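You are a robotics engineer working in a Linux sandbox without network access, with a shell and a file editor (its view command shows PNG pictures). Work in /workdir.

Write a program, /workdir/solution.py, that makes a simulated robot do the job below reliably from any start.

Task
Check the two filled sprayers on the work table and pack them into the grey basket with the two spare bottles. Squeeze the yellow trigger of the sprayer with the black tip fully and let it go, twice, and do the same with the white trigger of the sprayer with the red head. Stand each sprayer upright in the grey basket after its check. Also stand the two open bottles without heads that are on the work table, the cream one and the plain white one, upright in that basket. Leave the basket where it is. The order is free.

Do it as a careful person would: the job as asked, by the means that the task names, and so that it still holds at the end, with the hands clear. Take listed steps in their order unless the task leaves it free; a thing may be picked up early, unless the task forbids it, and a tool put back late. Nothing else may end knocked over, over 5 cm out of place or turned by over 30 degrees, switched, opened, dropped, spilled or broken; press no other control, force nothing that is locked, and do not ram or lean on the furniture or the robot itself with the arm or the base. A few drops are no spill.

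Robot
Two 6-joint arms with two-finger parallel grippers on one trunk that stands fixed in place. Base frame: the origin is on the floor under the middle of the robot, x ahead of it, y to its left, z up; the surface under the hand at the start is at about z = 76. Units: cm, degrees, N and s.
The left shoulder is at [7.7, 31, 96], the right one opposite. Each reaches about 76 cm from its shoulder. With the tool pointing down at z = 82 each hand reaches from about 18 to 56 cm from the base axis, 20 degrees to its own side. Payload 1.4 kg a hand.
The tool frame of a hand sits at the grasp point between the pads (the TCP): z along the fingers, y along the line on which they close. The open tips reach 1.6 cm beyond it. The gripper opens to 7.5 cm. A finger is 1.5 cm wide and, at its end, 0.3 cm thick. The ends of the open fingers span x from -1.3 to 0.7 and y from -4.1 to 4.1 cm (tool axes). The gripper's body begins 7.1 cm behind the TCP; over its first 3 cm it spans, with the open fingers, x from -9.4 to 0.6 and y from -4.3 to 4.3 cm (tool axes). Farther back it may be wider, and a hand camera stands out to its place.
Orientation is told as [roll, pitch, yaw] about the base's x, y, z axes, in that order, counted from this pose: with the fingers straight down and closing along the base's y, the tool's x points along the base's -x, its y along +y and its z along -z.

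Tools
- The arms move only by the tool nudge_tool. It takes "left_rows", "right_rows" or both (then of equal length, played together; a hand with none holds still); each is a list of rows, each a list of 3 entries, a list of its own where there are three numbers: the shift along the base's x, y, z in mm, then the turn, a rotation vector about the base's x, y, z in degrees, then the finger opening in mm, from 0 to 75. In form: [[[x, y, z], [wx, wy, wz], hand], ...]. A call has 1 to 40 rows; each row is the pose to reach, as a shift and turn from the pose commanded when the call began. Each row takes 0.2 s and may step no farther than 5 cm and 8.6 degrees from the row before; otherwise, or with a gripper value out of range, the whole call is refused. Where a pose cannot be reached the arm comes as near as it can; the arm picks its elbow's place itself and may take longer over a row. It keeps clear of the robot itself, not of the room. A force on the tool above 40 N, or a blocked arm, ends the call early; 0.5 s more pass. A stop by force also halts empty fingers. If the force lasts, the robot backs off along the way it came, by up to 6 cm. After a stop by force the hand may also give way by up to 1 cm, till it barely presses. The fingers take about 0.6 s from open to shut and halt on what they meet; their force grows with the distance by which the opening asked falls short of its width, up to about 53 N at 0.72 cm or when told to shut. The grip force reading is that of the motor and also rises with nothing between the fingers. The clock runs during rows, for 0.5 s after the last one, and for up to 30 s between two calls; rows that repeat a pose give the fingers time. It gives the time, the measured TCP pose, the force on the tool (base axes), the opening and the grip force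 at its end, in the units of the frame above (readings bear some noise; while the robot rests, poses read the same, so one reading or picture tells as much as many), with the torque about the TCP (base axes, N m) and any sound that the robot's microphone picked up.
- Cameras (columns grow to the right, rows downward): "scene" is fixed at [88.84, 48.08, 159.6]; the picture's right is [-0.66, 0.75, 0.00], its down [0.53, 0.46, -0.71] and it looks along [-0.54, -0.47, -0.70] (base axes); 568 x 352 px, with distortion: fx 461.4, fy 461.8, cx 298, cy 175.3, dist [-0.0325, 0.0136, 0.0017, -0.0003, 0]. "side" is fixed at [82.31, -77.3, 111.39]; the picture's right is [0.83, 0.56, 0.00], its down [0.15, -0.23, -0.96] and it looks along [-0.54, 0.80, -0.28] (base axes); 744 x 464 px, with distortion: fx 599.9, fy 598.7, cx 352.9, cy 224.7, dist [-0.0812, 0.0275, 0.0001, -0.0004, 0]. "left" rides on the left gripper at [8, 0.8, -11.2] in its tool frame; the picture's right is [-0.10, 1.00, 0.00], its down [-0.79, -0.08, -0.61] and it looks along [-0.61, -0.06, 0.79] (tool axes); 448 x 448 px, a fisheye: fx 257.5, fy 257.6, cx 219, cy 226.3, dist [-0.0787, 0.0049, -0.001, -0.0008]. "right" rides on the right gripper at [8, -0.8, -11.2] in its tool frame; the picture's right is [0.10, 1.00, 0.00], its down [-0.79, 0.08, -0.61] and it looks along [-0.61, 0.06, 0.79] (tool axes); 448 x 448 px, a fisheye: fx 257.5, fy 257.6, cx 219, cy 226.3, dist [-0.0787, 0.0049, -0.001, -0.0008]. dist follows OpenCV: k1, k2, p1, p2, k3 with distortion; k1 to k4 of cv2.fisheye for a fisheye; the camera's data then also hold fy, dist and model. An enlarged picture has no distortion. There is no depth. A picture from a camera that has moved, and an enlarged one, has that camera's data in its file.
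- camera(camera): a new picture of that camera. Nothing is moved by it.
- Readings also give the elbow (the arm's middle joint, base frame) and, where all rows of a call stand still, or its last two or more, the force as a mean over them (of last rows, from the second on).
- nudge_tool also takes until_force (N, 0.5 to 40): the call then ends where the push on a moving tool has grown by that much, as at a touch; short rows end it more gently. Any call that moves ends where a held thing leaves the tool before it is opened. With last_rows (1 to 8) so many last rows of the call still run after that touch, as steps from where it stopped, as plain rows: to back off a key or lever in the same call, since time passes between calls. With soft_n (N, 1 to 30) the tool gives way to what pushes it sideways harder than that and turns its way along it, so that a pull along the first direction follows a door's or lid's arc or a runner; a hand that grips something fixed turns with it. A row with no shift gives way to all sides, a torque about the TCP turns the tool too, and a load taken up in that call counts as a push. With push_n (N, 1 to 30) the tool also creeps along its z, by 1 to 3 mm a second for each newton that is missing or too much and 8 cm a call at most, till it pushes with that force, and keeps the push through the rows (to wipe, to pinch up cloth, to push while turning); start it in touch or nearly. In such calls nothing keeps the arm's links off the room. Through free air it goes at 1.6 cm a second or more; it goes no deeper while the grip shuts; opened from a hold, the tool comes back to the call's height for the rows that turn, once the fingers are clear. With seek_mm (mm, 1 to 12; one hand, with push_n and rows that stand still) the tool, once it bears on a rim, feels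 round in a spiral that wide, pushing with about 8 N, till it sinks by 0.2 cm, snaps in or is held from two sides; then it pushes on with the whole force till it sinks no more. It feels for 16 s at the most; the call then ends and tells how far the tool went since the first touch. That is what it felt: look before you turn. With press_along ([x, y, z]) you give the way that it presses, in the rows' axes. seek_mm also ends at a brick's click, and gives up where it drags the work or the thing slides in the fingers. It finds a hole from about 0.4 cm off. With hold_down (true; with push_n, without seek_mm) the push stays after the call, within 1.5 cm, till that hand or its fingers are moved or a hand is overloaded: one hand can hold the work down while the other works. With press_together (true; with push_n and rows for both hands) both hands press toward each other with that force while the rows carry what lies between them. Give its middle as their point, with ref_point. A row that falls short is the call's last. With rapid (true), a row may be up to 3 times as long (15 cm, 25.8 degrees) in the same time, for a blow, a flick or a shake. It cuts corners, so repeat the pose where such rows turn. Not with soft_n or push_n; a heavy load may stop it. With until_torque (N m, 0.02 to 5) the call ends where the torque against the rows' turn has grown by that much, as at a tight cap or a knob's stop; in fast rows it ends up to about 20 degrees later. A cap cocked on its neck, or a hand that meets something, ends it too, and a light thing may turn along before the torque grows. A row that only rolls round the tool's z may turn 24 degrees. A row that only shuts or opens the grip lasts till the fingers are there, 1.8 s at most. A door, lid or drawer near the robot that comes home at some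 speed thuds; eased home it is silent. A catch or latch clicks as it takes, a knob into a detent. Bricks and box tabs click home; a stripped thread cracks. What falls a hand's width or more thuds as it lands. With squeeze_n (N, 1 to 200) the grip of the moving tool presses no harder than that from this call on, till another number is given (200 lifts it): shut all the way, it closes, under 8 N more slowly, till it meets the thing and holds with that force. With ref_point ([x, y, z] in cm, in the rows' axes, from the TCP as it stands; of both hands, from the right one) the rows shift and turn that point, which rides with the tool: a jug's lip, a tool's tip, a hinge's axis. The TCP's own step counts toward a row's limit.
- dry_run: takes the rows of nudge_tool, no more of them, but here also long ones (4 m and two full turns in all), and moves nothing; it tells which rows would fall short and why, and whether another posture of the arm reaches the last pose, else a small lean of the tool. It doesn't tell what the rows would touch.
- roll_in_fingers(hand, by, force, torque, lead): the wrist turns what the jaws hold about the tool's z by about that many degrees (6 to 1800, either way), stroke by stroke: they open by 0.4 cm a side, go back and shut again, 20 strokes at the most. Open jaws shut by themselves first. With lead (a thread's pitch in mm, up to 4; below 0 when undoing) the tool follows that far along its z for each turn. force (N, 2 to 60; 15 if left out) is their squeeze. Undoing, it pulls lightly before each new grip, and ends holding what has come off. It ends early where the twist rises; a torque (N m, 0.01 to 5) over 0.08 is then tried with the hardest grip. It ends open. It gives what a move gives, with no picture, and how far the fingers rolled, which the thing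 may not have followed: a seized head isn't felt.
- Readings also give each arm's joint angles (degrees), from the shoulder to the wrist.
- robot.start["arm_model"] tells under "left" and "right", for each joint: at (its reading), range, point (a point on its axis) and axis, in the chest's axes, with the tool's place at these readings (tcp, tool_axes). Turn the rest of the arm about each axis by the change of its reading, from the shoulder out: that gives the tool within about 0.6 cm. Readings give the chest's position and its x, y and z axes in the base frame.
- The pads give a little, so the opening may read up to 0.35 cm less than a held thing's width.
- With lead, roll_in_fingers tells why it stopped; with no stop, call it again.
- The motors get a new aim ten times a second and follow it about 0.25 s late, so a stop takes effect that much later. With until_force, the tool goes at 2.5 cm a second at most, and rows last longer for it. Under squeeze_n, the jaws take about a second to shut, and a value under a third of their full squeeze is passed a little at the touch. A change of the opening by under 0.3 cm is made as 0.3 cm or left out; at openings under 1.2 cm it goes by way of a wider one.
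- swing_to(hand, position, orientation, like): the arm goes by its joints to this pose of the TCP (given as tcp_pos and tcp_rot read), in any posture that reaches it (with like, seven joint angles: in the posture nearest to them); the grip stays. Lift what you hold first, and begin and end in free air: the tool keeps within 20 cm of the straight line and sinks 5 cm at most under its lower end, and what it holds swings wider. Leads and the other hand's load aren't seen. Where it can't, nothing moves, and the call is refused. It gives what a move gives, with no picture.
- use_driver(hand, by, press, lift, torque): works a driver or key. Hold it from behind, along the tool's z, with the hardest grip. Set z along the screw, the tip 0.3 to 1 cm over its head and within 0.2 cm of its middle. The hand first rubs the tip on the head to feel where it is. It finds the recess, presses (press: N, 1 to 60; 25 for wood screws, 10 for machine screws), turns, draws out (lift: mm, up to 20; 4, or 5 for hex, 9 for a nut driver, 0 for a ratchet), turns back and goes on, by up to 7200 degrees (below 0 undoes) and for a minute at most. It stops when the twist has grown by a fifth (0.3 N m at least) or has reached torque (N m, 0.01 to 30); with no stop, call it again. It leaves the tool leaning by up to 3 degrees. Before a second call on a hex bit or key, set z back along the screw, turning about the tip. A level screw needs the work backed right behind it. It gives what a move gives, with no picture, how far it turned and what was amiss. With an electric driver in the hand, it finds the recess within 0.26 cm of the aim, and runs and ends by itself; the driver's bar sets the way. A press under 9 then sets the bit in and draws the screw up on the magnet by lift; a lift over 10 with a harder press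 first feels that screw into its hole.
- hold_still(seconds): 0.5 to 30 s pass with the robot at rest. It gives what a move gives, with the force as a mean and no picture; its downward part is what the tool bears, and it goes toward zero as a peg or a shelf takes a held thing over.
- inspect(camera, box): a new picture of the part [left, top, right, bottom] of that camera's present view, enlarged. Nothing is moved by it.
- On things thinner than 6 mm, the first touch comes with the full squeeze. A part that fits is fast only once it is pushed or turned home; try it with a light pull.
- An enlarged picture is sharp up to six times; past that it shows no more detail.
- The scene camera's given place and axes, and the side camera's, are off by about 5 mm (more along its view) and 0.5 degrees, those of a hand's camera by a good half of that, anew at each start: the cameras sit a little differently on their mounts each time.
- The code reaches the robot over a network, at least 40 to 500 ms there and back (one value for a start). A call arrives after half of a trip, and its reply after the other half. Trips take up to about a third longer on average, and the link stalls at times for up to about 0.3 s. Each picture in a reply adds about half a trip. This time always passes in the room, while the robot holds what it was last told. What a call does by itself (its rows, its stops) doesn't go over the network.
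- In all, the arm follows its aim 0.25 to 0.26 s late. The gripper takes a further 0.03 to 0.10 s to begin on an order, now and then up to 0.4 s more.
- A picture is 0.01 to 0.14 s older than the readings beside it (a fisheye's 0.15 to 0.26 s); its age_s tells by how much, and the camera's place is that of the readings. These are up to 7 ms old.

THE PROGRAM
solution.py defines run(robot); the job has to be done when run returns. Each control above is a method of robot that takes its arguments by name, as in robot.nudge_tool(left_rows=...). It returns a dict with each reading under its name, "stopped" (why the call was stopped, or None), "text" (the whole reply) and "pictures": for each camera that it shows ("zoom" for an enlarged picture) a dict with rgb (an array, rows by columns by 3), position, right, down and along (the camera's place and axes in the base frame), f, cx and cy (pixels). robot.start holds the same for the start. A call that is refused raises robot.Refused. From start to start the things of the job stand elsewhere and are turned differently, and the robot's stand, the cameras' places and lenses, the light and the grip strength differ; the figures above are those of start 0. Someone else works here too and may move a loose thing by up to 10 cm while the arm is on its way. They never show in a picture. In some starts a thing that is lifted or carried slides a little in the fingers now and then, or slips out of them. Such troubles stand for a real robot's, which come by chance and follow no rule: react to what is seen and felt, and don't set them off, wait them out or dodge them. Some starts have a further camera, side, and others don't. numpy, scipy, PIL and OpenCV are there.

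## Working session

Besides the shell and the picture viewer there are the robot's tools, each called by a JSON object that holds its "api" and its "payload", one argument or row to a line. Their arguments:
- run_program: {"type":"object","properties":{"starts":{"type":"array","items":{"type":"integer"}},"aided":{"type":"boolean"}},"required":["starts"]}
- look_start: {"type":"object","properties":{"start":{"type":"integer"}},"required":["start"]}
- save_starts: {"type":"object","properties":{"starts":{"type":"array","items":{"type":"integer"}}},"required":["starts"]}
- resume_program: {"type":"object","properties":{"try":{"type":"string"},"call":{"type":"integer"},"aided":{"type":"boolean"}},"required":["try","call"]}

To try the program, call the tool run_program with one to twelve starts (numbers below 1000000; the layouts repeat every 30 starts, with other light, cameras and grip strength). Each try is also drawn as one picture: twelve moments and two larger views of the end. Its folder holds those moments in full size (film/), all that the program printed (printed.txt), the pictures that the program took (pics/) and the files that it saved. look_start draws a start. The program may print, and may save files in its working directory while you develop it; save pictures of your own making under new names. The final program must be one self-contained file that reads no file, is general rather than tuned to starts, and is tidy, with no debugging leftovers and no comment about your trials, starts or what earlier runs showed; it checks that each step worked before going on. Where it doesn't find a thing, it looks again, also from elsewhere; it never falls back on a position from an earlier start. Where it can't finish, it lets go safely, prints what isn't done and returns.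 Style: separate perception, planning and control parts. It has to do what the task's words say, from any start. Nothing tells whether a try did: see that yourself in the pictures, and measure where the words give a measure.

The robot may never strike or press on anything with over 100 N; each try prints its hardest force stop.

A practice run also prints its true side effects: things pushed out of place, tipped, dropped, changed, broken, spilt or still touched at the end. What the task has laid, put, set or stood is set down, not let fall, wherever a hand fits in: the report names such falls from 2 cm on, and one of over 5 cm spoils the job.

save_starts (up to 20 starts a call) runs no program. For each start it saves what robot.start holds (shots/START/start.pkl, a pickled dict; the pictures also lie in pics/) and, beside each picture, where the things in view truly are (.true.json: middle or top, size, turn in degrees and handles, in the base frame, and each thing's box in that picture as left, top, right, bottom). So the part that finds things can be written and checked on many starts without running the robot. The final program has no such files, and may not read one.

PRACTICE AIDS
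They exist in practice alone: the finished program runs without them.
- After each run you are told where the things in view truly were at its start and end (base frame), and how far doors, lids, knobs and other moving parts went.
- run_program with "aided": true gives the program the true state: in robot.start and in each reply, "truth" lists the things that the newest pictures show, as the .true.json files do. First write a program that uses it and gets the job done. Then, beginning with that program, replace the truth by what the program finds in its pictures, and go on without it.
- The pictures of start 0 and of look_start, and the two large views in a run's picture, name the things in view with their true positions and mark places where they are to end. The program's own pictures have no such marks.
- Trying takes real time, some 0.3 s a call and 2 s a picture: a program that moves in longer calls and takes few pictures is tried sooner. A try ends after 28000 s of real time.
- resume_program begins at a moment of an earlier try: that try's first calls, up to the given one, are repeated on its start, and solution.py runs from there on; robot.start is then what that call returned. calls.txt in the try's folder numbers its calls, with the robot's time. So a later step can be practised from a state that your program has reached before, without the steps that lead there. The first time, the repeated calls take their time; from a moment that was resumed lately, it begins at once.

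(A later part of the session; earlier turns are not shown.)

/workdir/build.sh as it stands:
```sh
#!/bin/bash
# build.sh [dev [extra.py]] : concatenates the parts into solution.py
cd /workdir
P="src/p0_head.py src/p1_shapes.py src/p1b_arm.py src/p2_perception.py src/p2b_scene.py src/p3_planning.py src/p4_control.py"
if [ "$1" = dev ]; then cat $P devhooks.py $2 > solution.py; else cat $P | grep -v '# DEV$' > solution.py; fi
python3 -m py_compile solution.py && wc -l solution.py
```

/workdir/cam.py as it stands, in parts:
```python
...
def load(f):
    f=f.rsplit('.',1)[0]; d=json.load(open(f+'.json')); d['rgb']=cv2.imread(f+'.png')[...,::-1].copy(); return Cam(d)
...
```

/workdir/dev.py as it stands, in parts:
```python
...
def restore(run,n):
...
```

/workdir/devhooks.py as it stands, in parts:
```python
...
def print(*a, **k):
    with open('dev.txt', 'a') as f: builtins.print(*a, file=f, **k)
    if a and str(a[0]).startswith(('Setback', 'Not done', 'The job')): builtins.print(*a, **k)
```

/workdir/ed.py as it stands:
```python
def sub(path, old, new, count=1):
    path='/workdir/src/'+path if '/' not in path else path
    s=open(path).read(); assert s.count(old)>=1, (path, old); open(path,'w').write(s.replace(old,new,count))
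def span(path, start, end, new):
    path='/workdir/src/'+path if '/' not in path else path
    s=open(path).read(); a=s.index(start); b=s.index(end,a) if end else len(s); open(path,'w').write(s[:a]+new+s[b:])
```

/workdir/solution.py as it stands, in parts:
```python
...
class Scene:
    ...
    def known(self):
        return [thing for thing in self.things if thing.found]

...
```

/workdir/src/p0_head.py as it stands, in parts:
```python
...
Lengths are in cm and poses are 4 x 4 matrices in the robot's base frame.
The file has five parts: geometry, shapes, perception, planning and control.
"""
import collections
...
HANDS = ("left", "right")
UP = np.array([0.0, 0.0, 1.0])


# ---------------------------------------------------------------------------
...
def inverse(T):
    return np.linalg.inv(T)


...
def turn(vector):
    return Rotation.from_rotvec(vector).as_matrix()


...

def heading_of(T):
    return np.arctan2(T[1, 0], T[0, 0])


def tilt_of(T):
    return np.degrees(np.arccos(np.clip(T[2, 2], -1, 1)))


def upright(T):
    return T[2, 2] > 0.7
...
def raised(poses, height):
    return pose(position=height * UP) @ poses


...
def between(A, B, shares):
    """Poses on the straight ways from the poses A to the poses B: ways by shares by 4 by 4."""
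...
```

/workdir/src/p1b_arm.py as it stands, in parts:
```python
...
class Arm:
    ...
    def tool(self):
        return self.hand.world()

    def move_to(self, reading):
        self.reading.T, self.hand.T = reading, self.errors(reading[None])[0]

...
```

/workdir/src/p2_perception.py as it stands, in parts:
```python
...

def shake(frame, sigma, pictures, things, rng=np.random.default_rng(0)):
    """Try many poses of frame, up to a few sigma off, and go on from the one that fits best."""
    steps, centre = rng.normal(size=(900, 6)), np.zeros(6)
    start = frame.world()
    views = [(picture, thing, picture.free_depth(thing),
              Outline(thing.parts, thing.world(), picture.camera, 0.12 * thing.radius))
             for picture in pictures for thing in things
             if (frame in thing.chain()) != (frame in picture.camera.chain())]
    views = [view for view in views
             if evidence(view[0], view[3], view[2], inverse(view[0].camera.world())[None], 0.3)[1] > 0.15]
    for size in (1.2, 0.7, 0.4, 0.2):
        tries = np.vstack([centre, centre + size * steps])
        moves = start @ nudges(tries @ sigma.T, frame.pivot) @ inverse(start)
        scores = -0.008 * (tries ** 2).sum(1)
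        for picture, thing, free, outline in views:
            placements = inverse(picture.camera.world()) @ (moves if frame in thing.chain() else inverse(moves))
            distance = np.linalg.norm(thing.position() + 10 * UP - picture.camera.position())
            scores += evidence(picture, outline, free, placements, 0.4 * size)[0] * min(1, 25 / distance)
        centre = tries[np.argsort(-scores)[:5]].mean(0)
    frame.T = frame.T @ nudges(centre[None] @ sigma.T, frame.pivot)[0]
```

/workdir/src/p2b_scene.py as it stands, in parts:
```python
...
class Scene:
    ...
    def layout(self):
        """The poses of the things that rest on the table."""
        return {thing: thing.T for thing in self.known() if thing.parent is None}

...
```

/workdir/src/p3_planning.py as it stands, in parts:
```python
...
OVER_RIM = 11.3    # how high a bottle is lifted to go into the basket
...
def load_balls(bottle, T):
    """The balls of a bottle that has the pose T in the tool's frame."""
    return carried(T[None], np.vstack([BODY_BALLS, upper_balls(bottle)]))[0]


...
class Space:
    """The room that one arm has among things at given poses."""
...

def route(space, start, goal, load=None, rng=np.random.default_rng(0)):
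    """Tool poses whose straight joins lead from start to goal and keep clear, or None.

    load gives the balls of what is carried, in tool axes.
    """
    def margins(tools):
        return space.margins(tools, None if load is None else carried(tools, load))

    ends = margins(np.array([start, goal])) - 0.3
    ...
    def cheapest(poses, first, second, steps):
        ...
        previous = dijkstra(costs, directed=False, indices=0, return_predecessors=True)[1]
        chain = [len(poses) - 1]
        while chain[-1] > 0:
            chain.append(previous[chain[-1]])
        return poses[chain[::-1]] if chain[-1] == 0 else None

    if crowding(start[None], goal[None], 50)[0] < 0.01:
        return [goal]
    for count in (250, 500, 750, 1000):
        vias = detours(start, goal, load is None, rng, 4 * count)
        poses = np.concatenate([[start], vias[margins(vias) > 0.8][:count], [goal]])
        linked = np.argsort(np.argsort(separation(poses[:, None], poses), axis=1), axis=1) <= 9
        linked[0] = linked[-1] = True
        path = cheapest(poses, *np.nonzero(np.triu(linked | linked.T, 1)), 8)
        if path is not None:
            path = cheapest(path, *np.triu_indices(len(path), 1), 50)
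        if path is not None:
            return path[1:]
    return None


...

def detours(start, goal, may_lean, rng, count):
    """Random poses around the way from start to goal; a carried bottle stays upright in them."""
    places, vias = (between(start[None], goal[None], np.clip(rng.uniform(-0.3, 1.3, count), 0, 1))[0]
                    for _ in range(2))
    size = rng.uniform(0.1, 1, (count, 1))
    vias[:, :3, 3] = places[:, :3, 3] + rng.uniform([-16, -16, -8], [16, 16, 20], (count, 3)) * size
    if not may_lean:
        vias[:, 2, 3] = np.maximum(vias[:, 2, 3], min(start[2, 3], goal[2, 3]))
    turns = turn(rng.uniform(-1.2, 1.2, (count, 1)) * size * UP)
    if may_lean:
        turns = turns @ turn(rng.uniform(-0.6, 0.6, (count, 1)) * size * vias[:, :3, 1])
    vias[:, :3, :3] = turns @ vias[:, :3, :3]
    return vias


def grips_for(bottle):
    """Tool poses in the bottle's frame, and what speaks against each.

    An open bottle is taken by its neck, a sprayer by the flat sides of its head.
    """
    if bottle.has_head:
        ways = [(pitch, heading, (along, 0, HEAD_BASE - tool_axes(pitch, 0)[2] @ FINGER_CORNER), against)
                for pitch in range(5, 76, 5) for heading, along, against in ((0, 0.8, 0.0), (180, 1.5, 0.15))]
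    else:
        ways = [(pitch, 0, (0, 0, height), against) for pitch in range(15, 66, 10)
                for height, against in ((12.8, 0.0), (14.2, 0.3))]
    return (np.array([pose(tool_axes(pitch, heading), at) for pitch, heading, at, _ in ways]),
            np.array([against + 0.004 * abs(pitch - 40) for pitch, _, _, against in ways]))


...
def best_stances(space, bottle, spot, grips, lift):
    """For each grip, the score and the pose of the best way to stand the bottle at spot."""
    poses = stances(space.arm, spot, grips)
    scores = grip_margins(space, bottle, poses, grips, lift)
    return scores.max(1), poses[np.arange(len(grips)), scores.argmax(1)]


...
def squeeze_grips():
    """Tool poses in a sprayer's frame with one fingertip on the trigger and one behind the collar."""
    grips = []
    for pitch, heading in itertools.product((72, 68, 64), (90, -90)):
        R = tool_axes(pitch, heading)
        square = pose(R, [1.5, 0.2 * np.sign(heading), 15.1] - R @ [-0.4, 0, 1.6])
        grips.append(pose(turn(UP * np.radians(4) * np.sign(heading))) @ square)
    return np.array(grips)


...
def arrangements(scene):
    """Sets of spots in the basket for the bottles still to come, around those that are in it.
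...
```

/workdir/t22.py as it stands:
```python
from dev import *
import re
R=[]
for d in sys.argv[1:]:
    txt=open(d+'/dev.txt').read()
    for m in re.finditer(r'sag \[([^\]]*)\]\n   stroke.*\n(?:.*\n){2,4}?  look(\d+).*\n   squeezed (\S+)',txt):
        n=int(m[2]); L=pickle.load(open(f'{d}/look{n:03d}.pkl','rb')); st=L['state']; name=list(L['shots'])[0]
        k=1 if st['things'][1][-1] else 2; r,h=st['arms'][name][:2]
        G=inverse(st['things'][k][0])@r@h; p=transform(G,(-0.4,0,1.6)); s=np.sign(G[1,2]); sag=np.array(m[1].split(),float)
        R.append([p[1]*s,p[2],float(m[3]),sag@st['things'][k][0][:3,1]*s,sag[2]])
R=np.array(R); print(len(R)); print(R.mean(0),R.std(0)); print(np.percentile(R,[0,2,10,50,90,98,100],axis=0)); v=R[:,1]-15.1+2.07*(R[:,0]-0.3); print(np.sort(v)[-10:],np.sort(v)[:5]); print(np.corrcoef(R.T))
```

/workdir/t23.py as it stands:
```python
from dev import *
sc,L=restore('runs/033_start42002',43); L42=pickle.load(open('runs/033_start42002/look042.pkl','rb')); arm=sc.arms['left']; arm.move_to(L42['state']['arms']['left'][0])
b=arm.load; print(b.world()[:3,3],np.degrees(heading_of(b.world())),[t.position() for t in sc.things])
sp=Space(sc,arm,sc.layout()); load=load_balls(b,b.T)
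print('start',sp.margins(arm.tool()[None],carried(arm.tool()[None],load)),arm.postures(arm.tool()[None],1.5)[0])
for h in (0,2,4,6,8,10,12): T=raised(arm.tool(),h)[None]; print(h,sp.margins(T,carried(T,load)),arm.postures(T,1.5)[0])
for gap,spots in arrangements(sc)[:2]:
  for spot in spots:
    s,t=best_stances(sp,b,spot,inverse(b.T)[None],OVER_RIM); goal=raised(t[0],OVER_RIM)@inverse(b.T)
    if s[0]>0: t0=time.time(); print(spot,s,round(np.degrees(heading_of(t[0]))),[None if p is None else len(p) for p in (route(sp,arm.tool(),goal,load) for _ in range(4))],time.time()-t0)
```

```bash
cd /workdir && cat dev.py ed.py && sed -i 's|sag \\\[(\[^\\\]\]\*)\\\]\\n   stroke|sag \\[([^\\]]*)\\]\\n(?:   !!.*\\n)*   stroke|' t22.py && grep -n "re.finditer" t22.py && ./build.sh dev && python3 t22.py runs/02[5-9]_* runs/03*_* 2>&1 | tail -30
```

```text
import pickle,sys,time,glob
for f in sorted(glob.glob('/workdir/src/p*.py'),key=lambda f:f.replace('_','0')): exec(compile(open(f).read(),f,'exec'))
np.set_printoptions(precision=2,suppress=True,linewidth=170)
def draw(pic_rgb,camera,scene,k=2):
    im=cv2.resize(pic_rgb[...,::-1],None,fx=k,fy=k,interpolation=cv2.INTER_CUBIC)
    for t in scene.known():
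        o=Outline(t.parts,t.world(),camera,0.5)
        for u in camera.project(o.points):
            cv2.circle(im,tuple(np.round((u+.5)*k-.5).astype(int).tolist()),1,(0,255,0),-1)
    return im
def true_poses(truth):
    B=[t for t in truth if t['name']=='spray bottle' and t['centre'][2]>70]; K=[t for t in truth if t['name']=='basket']
    return B,K
def errors(scene,truth):
    B,K=true_poses(truth); out=[]
    for t in scene.things:
        if not t.found: out.append('MISSING'); continue
        p=t.position(); c=K if t is scene.basket else B
        if not c: out.append('?'); continue
        b=min(c,key=lambda b:np.hypot(*(p[:2]-b['centre'][:2])))
        e=p[:2]-b['centre'][:2]; a=np.degrees(heading_of(t.world()))-b['yaw']
        out.append(f'{e[0]:.1f},{e[1]:.1f}'+(f',{(a+90)%180-90:.0f}°' if t is scene.basket else f',{a%360-180:.0f}°' if t.has_head else ''))
    return ' | '.join(out)
def restore(run,n):
    s=pickle.load(open(f'{run}/start.pkl','rb')); L=pickle.load(open(f'{run}/look{n:03d}.pkl','rb')); st=L['state']
    sc=Scene(s)
    for k,(r,h,w,*m) in st['arms'].items():
        a=sc.arms[k]; a.reading.T,a.hand.T,a.width=r,h,w
        if m: a.sightings,a.offsets,a.covariance,a.remainder=m
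    for k,(T,w,aimed) in st['cams'].items(): c=sc.cameras[k]; c.T,c.wood,c.aimed=T,w,aimed
    for t,(T,par,found,packed,pivot,angle) in zip(sc.things,st['things']):
        t.T,t.found,t.packed,t.pivot=T,found,packed,pivot; t.seen_before=found or T[0,3]>1
        if par: t.parent=sc.arms[par].hand; sc.arms[par].load=t
        if angle: t.show_trigger(angle)
    return sc,L
def sheet(ims,cols,path,size=None):
    if size: ims=[cv2.resize(i,size,interpolation=cv2.INTER_AREA) for i in ims]
    ims=list(ims)+[ims[0]*0]*(-len(ims)%cols)
    cv2.imwrite(path,np.vstack([np.hstack(ims[i:i+cols]) for i in range(0,len(ims),cols)]))
def sub(path, old, new, count=1):
    path='/workdir/src/'+path if '/' not in path else path
    s=open(path).read(); assert s.count(old)>=1, (path, old); open(path,'w').write(s.replace(old,new,count))
def span(path, start, end, new):
    path='/workdir/src/'+path if '/' not in path else path
    s=open(path).read(); a=s.index(start); b=s.index(end,a) if end else len(s); open(path,'w').write(s[:a]+new+s[b:])
6:    for m in re.finditer(r'sag \[([^\]]*)\]\n(?:   !!.*\n)*   stroke.*\n(?:.*\n){2,4}?  look(\d+).*\n   squeezed (\S+)',txt):
1957 solution.py
71
[ 0.37 15.15  4.76 -0.03  0.06] [0.1  0.11 0.13 0.28 0.46]
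[[ 0.12 14.92  4.71 -0.7  -1.3 ]
 [ 0.2  14.98  4.71 -0.62 -1.1 ]
 [ 0.27 15.03  4.73 -0.31 -0.4 ]
 [ 0.35 15.14  4.75 -0.09  0.1 ]
 [ 0.5  15.31  4.77  0.31  0.7 ]
 [ 0.62 15.38  4.78  0.52  0.8 ]
 [ 0.69 15.52  5.8   0.56  1.  ]]
[0.48 0.49 0.52 0.54 0.57 0.66 0.7  0.73 0.94 1.23] [-0.31 -0.3  -0.21 -0.17 -0.17]
[[ 1.    0.55  0.44  0.14  0.22]
 [ 0.55  1.    0.47 -0.06  0.04]
 [ 0.44  0.47  1.    0.2   0.08]
 [ 0.14 -0.06  0.2   1.    0.26]
 [ 0.22  0.04  0.08  0.26  1.  ]]
```

```bash
cd /workdir && python3 - <<'E'
from ed import *
sub('p3_planning.py','0.2 * np.sign(heading), 15.1]','0.2 * np.sign(heading), 14.95]')
E
export OMP_NUM_THREADS=1; nproc; sed -i 's/for _ in range(4))/for _ in range(12))/' t23.py; time python3 t23.py
```

```text
1
[ 35.78 -20.62  77.94] -93.07437650730645 [array([35.97,  1.62, 76.  ]), array([ 35.78, -20.62,  77.94]), array([35.5 , 30.94, 76.  ]), array([ 49.55, -23.38,  76.  ]), array([41.43,  3.9 , 76.3 ])]
start [1.07] [1.83]
0 [1.07] [1.83]
2 [0.8] [0.94]
4 [-0.01] [-0.01]
6 [-1.] [-1.]
8 [-2.06] [-2.06]
10 [-3.18] [-3.18]
12 [-4.35] [-4.35]
[39.7  -7.78 76.3 ] [1.88] -50 [4, None, None, 4, None, 5, 5, None, None, None, 5, 5] 26.067479610443115
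[30.86 -0.8  76.3 ] [1.99] -53 [5, 4, 3, 4, 4, 4, 4, 3, 4, 4, 4, 5] 13.89095139503479
[32.24 11.02 76.3 ] [2.] -37 [5, 3, 4, 5, 4, 3, 4, 3, None, 4, None, 5] 22.367290019989014
[39.7  -7.78 76.3 ] [1.88] -50 [None, 6, 5, None, 4, 4, None, None, None, None, None, None] 28.51454997062683
[30.67 -2.39 76.3 ] [1.98] -54 [4, 5, 4, 4, 5, 4, 5, 5, 4, 4, 5, 5] 10.337721586227417
[31.92  8.29 76.3 ] [2.] -41 [5, 4, 3, None, 4, 4, 4, 4, 5, 5, 3, 3] 17.962849617004395
real	1m59.555s
user	1m45.122s
sys	0m14.301s
```

```bash
cd /workdir && cat > t24.py <<'E'
from dev import *
src=open('src/p3_planning.py').read()
src=src.replace("""        if path is not None:
            path = cheapest(path, *np.triu_indices(len(path), 1), 50)
""","""        print(count,len(poses),path is not None,end=' ')
        if path is not None:
            path = cheapest(path, *np.triu_indices(len(path), 1), 50)
            print(path is not None,end=';')
""")
exec(src)
sc,L=restore('runs/033_start42002',43); L42=pickle.load(open('runs/033_start42002/look042.pkl','rb')); arm=sc.arms['left']; arm.move_to(L42['state']['arms']['left'][0])
b=arm.load
sp=Space(sc,arm,sc.layout()); load=load_balls(b,b.T)
gap,spots=arrangements(sc)[0]
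for spot in spots[:1]:
    s,t=best_stances(sp,b,spot,inverse(b.T)[None],OVER_RIM); goal=raised(t[0],OVER_RIM)@inverse(b.T)
    print(arm.tool()[:3,3],goal[:3,3])
    for _ in range(8):
        p=route(sp,arm.tool(),goal,load); print()
        if p is not None: print([(np.round(T[:3,3],0).tolist(),round(np.degrees(heading_of(T@b.T)))) for T in p])
E
OMP_NUM_THREADS=1 python3 t24.py
```

```text
[ 35.87 -21.98  96.34] [ 40.42  -8.57 106.03]
250 238 True True;
[([21.0, -22.0, 100.0], -87), ([26.0, -16.0, 108.0], -88), ([29.0, -11.0, 111.0], -69), ([40.0, -9.0, 106.0], -50)]
250 245 False 500 500 False 750 752 False 1000 1002 False 
250 245 False 500 458 False 750 730 False 1000 956 False 
250 252 False 500 493 True True;
[([21.0, -24.0, 96.0], -94), ([24.0, -17.0, 106.0], -109), ([32.0, -12.0, 110.0], -85), ([40.0, -9.0, 106.0], -50)]
250 249 False 500 468 False 750 746 False 1000 950 False 
250 251 False 500 502 False 750 722 True True;
[([28.0, -23.0, 98.0], -102), ([22.0, -22.0, 99.0], -127), ([24.0, -19.0, 106.0], -115), ([24.0, -11.0, 108.0], -119), ([40.0, -9.0, 106.0], -50)]
250 252 False 500 490 True True;
[([23.0, -23.0, 96.0], -93), ([22.0, -21.0, 102.0], -122), ([28.0, -15.0, 108.0], -93), ([29.0, -9.0, 108.0], -77), ([40.0, -9.0, 106.0], -50)]
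250 231 False 500 497 False 750 746 False 1000 947 False 
```

```bash
cd /workdir && python3 - <<'E'
from ed import *
sub('p3_planning.py','''    for count in (250, 500, 750, 1000):
        vias = detours(start, goal, load is None, rng, 4 * count)
''','''    for count, reach in ((250, 16), (500, 22), (750, 28), (1000, 16), (1000, 28)):
        vias = detours(start, goal, load is None, reach, 4 * count, rng)
''')
sub('p3_planning.py','def detours(start, goal, may_lean, rng, count):','def detours(start, goal, may_lean, reach, count, rng):')
sub('p3_planning.py','''    vias[:, :3, 3] = places[:, :3, 3] + rng.uniform([-16, -16, -8], [16, 16, 20], (count, 3)) * size
''','''    shifts = rng.uniform([-reach, -reach, -8], [reach, reach, 20], (count, 3))
    vias[:, :3, 3] = places[:, :3, 3] + shifts * size
''')
E
export OMP_NUM_THREADS=1; time python3 t23.py
```

```text
[ 35.78 -20.62  77.94] -93.07437650730645 [array([35.97,  1.62, 76.  ]), array([ 35.78, -20.62,  77.94]), array([35.5 , 30.94, 76.  ]), array([ 49.55, -23.38,  76.  ]), array([41.43,  3.9 , 76.3 ])]
start [1.07] [1.83]
0 [1.07] [1.83]
2 [0.8] [0.94]
4 [-0.01] [-0.01]
6 [-1.] [-1.]
8 [-2.06] [-2.06]
10 [-3.18] [-3.18]
12 [-4.35] [-4.35]
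[39.7  -7.78 76.3 ] [1.88] -50 [4, 4, 5, 5, 4, 4, 3, 5, 5, 4, 3, 4] 10.768091440200806
[30.86 -0.8  76.3 ] [1.99] -53 [4, 5, 4, 4, 4, 4, 4, 5, 4, 4, 5, 4] 10.12911057472229
[32.24 11.02 76.3 ] [2.] -37 [4, 3, 3, 5, 3, 4, 5, 4, 4, 4, 5, 4] 9.987869501113892
[39.7  -7.78 76.3 ] [1.88] -50 [4, 4, 4, 4, 5, 4, 4, 4, 3, 5, 3, 5] 8.249360084533691
[30.67 -2.39 76.3 ] [1.98] -54 [4, 4, 3, 3, 4, 4, 3, 4, 4, 4, 3, 3] 7.30573034286499
[31.92  8.29 76.3 ] [2.] -41 [5, 4, 3, 4, 4, 5, 5, 4, 5, 4, 4, 4] 8.963964700698853
real	0m55.834s
user	0m51.088s
sys	0m4.689s
```

```bash
cd /workdir && python3 - <<'E'
from ed import *
# head
sub('p0_head.py','UP = np.array([0.0, 0.0, 1.0])\n','UP = np.array([0.0, 0.0, 1.0])\nRANDOM = np.random.default_rng(0)\n')
sub('p0_head.py','The file has five parts: geometry, shapes, perception, planning and control.\n',
'''The file has six parts: geometry, shapes, arms, perception, planning and control.

Perception finds the things and the hands by fitting their outlines to the pictures.
Planning picks the next step from what is known. Control carries that step out and
checks it; after a setback it clears the hands, looks again and has the rest planned anew.
''')
sub('p0_head.py','''def heading_of(T):''','''def heading_of(T):''')
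sub('p0_head.py','''def tilt_of(T):
    return np.degrees(np.arccos(np.clip(T[2, 2], -1, 1)))


''','')
s=open('devhooks.py').read()
if 'def tilt_of' not in s: open('devhooks.py','a').write('def tilt_of(T):\n    return np.degrees(np.arccos(np.clip(T[2, 2], -1, 1)))\n')
s=open('dev.py').read()
if 'def tilt_of' not in s: open('dev.py','a').write('def tilt_of(T):\n    return np.degrees(np.arccos(np.clip(T[2, 2], -1, 1)))\n')
sub('p3_planning.py','def route(space, start, goal, load=None, rng=np.random.default_rng(0)):','def route(space, start, goal, load=None):')
sub('p3_planning.py','reach, 4 * count, rng)','reach, 4 * count)')
span('p3_planning.py','def detours(','def grips_for','''def detours(start, goal, may_lean, reach, count):
    """Random poses around the way from start to goal; a carried bottle stays upright in them."""
    shares = np.clip(RANDOM.uniform(-0.3, 1.3, (2, count)), 0, 1)
    places, vias = (between(start[None], goal[None], row)[0] for row in shares)
    size = RANDOM.uniform(0.1, 1, (count, 1))
    shifts = RANDOM.uniform([-reach, -reach, -8], [reach, reach, 20], (count, 3))
    vias[:, :3, 3] = places[:, :3, 3] + shifts * size
    turns = turn(RANDOM.uniform(-1.2, 1.2, (count, 1)) * size * UP)
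    if may_lean:
        turns = turns @ turn(RANDOM.uniform(-0.6, 0.6, (count, 1)) * size * vias[:, :3, 1])
    else:
        vias[:, 2, 3] = np.maximum(vias[:, 2, 3], min(start[2, 3], goal[2, 3]))
    vias[:, :3, :3] = turns @ vias[:, :3, :3]
    return vias


''')
sub('p2_perception.py','def shake(frame, sigma, pictures, things, rng=np.random.default_rng(0)):','def shake(frame, sigma, pictures, things):')
sub('p2_perception.py','rng.normal(','RANDOM.normal(')
E
grep -n "rng\|tilt_of" src/*.py | grep -v "# DEV"; ./build.sh; awk 'length>100{n++} length>105{m++} length>110{k++} END{print n,m,k}' solution.py; awk 'length>100{print FILENAME": "FNR": "length": "$0}' src/*.py | grep -v '# DEV'; python3 -m pyflakes solution.py; python3 -m pycodestyle --version
```

```text
src/p0_head.py:22:RANDOM = np.random.default_rng(0)
1889 solution.py
40 12 2
src/p0_head.py: 109: 105:     return np.hypot(np.linalg.norm((A - B)[..., :3, 3], axis=-1), 15 * np.arccos(np.clip(cosine, -1, 1)))
src/p1b_arm.py: 59: 105:                           np.dstack([np.cross(np.eye(3), readings[:, None, :3, 3] - self.base) @ R, R])])
src/p1b_arm.py: 76: 101:         self.sightings = [seen for seen in self.sightings if separation(seen[0], self.reading.T) > 8]
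src/p1b_arm.py: 132: 104:                    + [elbow + (knuckle - elbow) * k / 4 for k in range(5)] + [wrist + 4.0 * axes[:, 4]])
src/p2_perception.py: 78: 102:         yellow = sigmoid((yellowness - 3 * redness - 0.55) / 0.12) * sigmoid((yellowness + 0.1) / 0.1)
src/p2_perception.py: 415: 106:              if evidence(view[0], view[3], view[2], inverse(view[0].camera.world())[None], 0.3)[1] > 0.15]
src/p2_perception.py: 421: 112:             placements = inverse(picture.camera.world()) @ (moves if frame in thing.chain() else inverse(moves))
src/p2_perception.py: 423: 105:             scores += evidence(picture, outline, free, placements, 0.4 * size)[0] * min(1, 25 / distance)
src/p2b_scene.py: 21: 106:     fits = [match([picture], sprayer, trigger_parts(sprayer.trim, angle), slack=0.15) for angle in angles]
src/p2b_scene.py: 145: 102:         expected = {camera: camera.nominal for camera in self.cameras.values() if camera.hand is None}
src/p2b_scene.py: 172: 105:         loose = {arm.load: spread((0.5, 0.15, 0.7), (2, 5, 3)) for arm in self.arms.values() if arm.load}
src/p2b_scene.py: 183: 104:                 loose[thing] = thing.leeway(shift, 3 if thing.has_head or not upright(thing.T) else 0.5)
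src/p3_planning.py: 21: 102: BODY_BALLS = np.array([[2.8 * np.cos(a), 2.8 * np.sin(a), 1.3, 1.4] for a in np.arange(8) * np.pi / 4]
src/p3_planning.py: 62: 105:         self.other_arm = other.gripper_balls(rest_pose(other)[None], FULL_WIDTH)[0, 10::3] + [0, 0, 0, 3]
src/p3_planning.py: 88: 108:             clear[near] = np.minimum(clear[near], thing.distance(balls[near][:, :3], T) - balls[near][:, 3])
src/p3_planning.py: 95: 102:         return np.min([thing.distance(spots + centre, T) - radius for thing, T in self.layout.items()]
src/p3_planning.py: 127: 103:         return np.where(room < np.minimum(possible, 0.5), np.inf, lack ** 2).reshape(-1, steps).mean(1)
src/p3_planning.py: 160: 110:             return path[1:-1] + [between(path[-1][None], path[-2][None], np.array([distance / length]))[0, 0]]
src/p3_planning.py: 188: 105:         ways = [(pitch, heading, (along, 0, HEAD_BASE - tool_axes(pitch, 0)[2] @ FINGER_CORNER), against)
src/p3_planning.py: 189: 110:                 for pitch in range(5, 76, 5) for heading, along, against in ((0, 0.8, 0.0), (180, 1.5, 0.15))]
src/p3_planning.py: 199: 108:     headings = np.radians(arm.bearing(spot) + SWINGS) - np.arctan2(-grips[:, 0, 1], grips[:, 1, 1])[:, None]
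src/p3_planning.py: 223: 105:                 space.margins(raised(tools[some], height), load[some] + [0, 0, height, 0]) if height else
src/p3_planning.py: 225: 103:     return (result - strain(space.arm, tools) * (result > 0) * result / ROOMY).reshape(poses.shape[:2])
src/p3_planning.py: 244: 102:     """Tool poses in a sprayer's frame with one fingertip on the trigger and one behind the collar."""
src/p3_planning.py: 305: 101:     """The score and pose of the best way to stand a bottle at point or further in from the edges."""
src/p3_planning.py: 316: 102:     """The best transfer that takes a lying bottle from above, by its neck, and stands it close by."""
src/p3_planning.py: 366: 105:             picks[awkward] = best_stances(space, bottle, layout[bottle][:3, 3], grips[awkward], HOVER)[0]
src/p3_planning.py: 381: 104:     """How good a series of transfers is; its tightest step counts most, and turning a sprayer costs."""
src/p3_planning.py: 391: 104:         return merit(done) - 0.05 * max((np.linalg.norm(spot[:2] - [6, 0]) for spot in free), default=0)
src/p3_planning.py: 399: 103:             longer = [(done + [transfer], {**layout, bottle: transfer.target}, free[:k] + free[k + 1:])
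src/p3_planning.py: 402: 109:                       for k, transfer in enumerate(packing_options(scene, layout, bottle, free)) if transfer]
src/p3_planning.py: 415: 111:     waiting = [bottle for bottle in scene.layout() if bottle in scene.bottles and bottle not in scene.packed()]
src/p3_planning.py: 437: 103:     """The pose in the basket for the arm's load as it now hangs, near the planned one if it can be."""
src/p3_planning.py: 442: 102:             scores, targets = best_stances(space, arm.load, spot, inverse(arm.load.T)[None], OVER_RIM)
src/p3_planning.py: 444: 105:                 options.append((min(scores[0], gap) - np.linalg.norm(spot - planned[:3, 3]), targets[0]))
src/p4_control.py: 35: 107:                  float(10 * opening)] for aim, opening in zip(arm.readings_for(np.array(tools)), openings)]
src/p4_control.py: 51: 104:         """Go along straight lines through the poses of path, by about step a row, easing in and out."""
src/p4_control.py: 133: 102:         """Bring the open hand to grip, a pose in the bottle's frame, looking at each of the stops."""
src/p4_control.py: 181: 108:         signs = [driver.clicks > clicks, abs(arm.width - SQUEEZED_WIDTH) < 0.2, angle >= TRIGGER_TRAVEL - 2]
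src/p4_control.py: 312: 106:                 + [f"the {bottle.name} is not checked" for bottle in scene.bottles if bottle.squeezes_due]
python3.13: No module named pyflakes
python3.13: No module named pycodestyle
```

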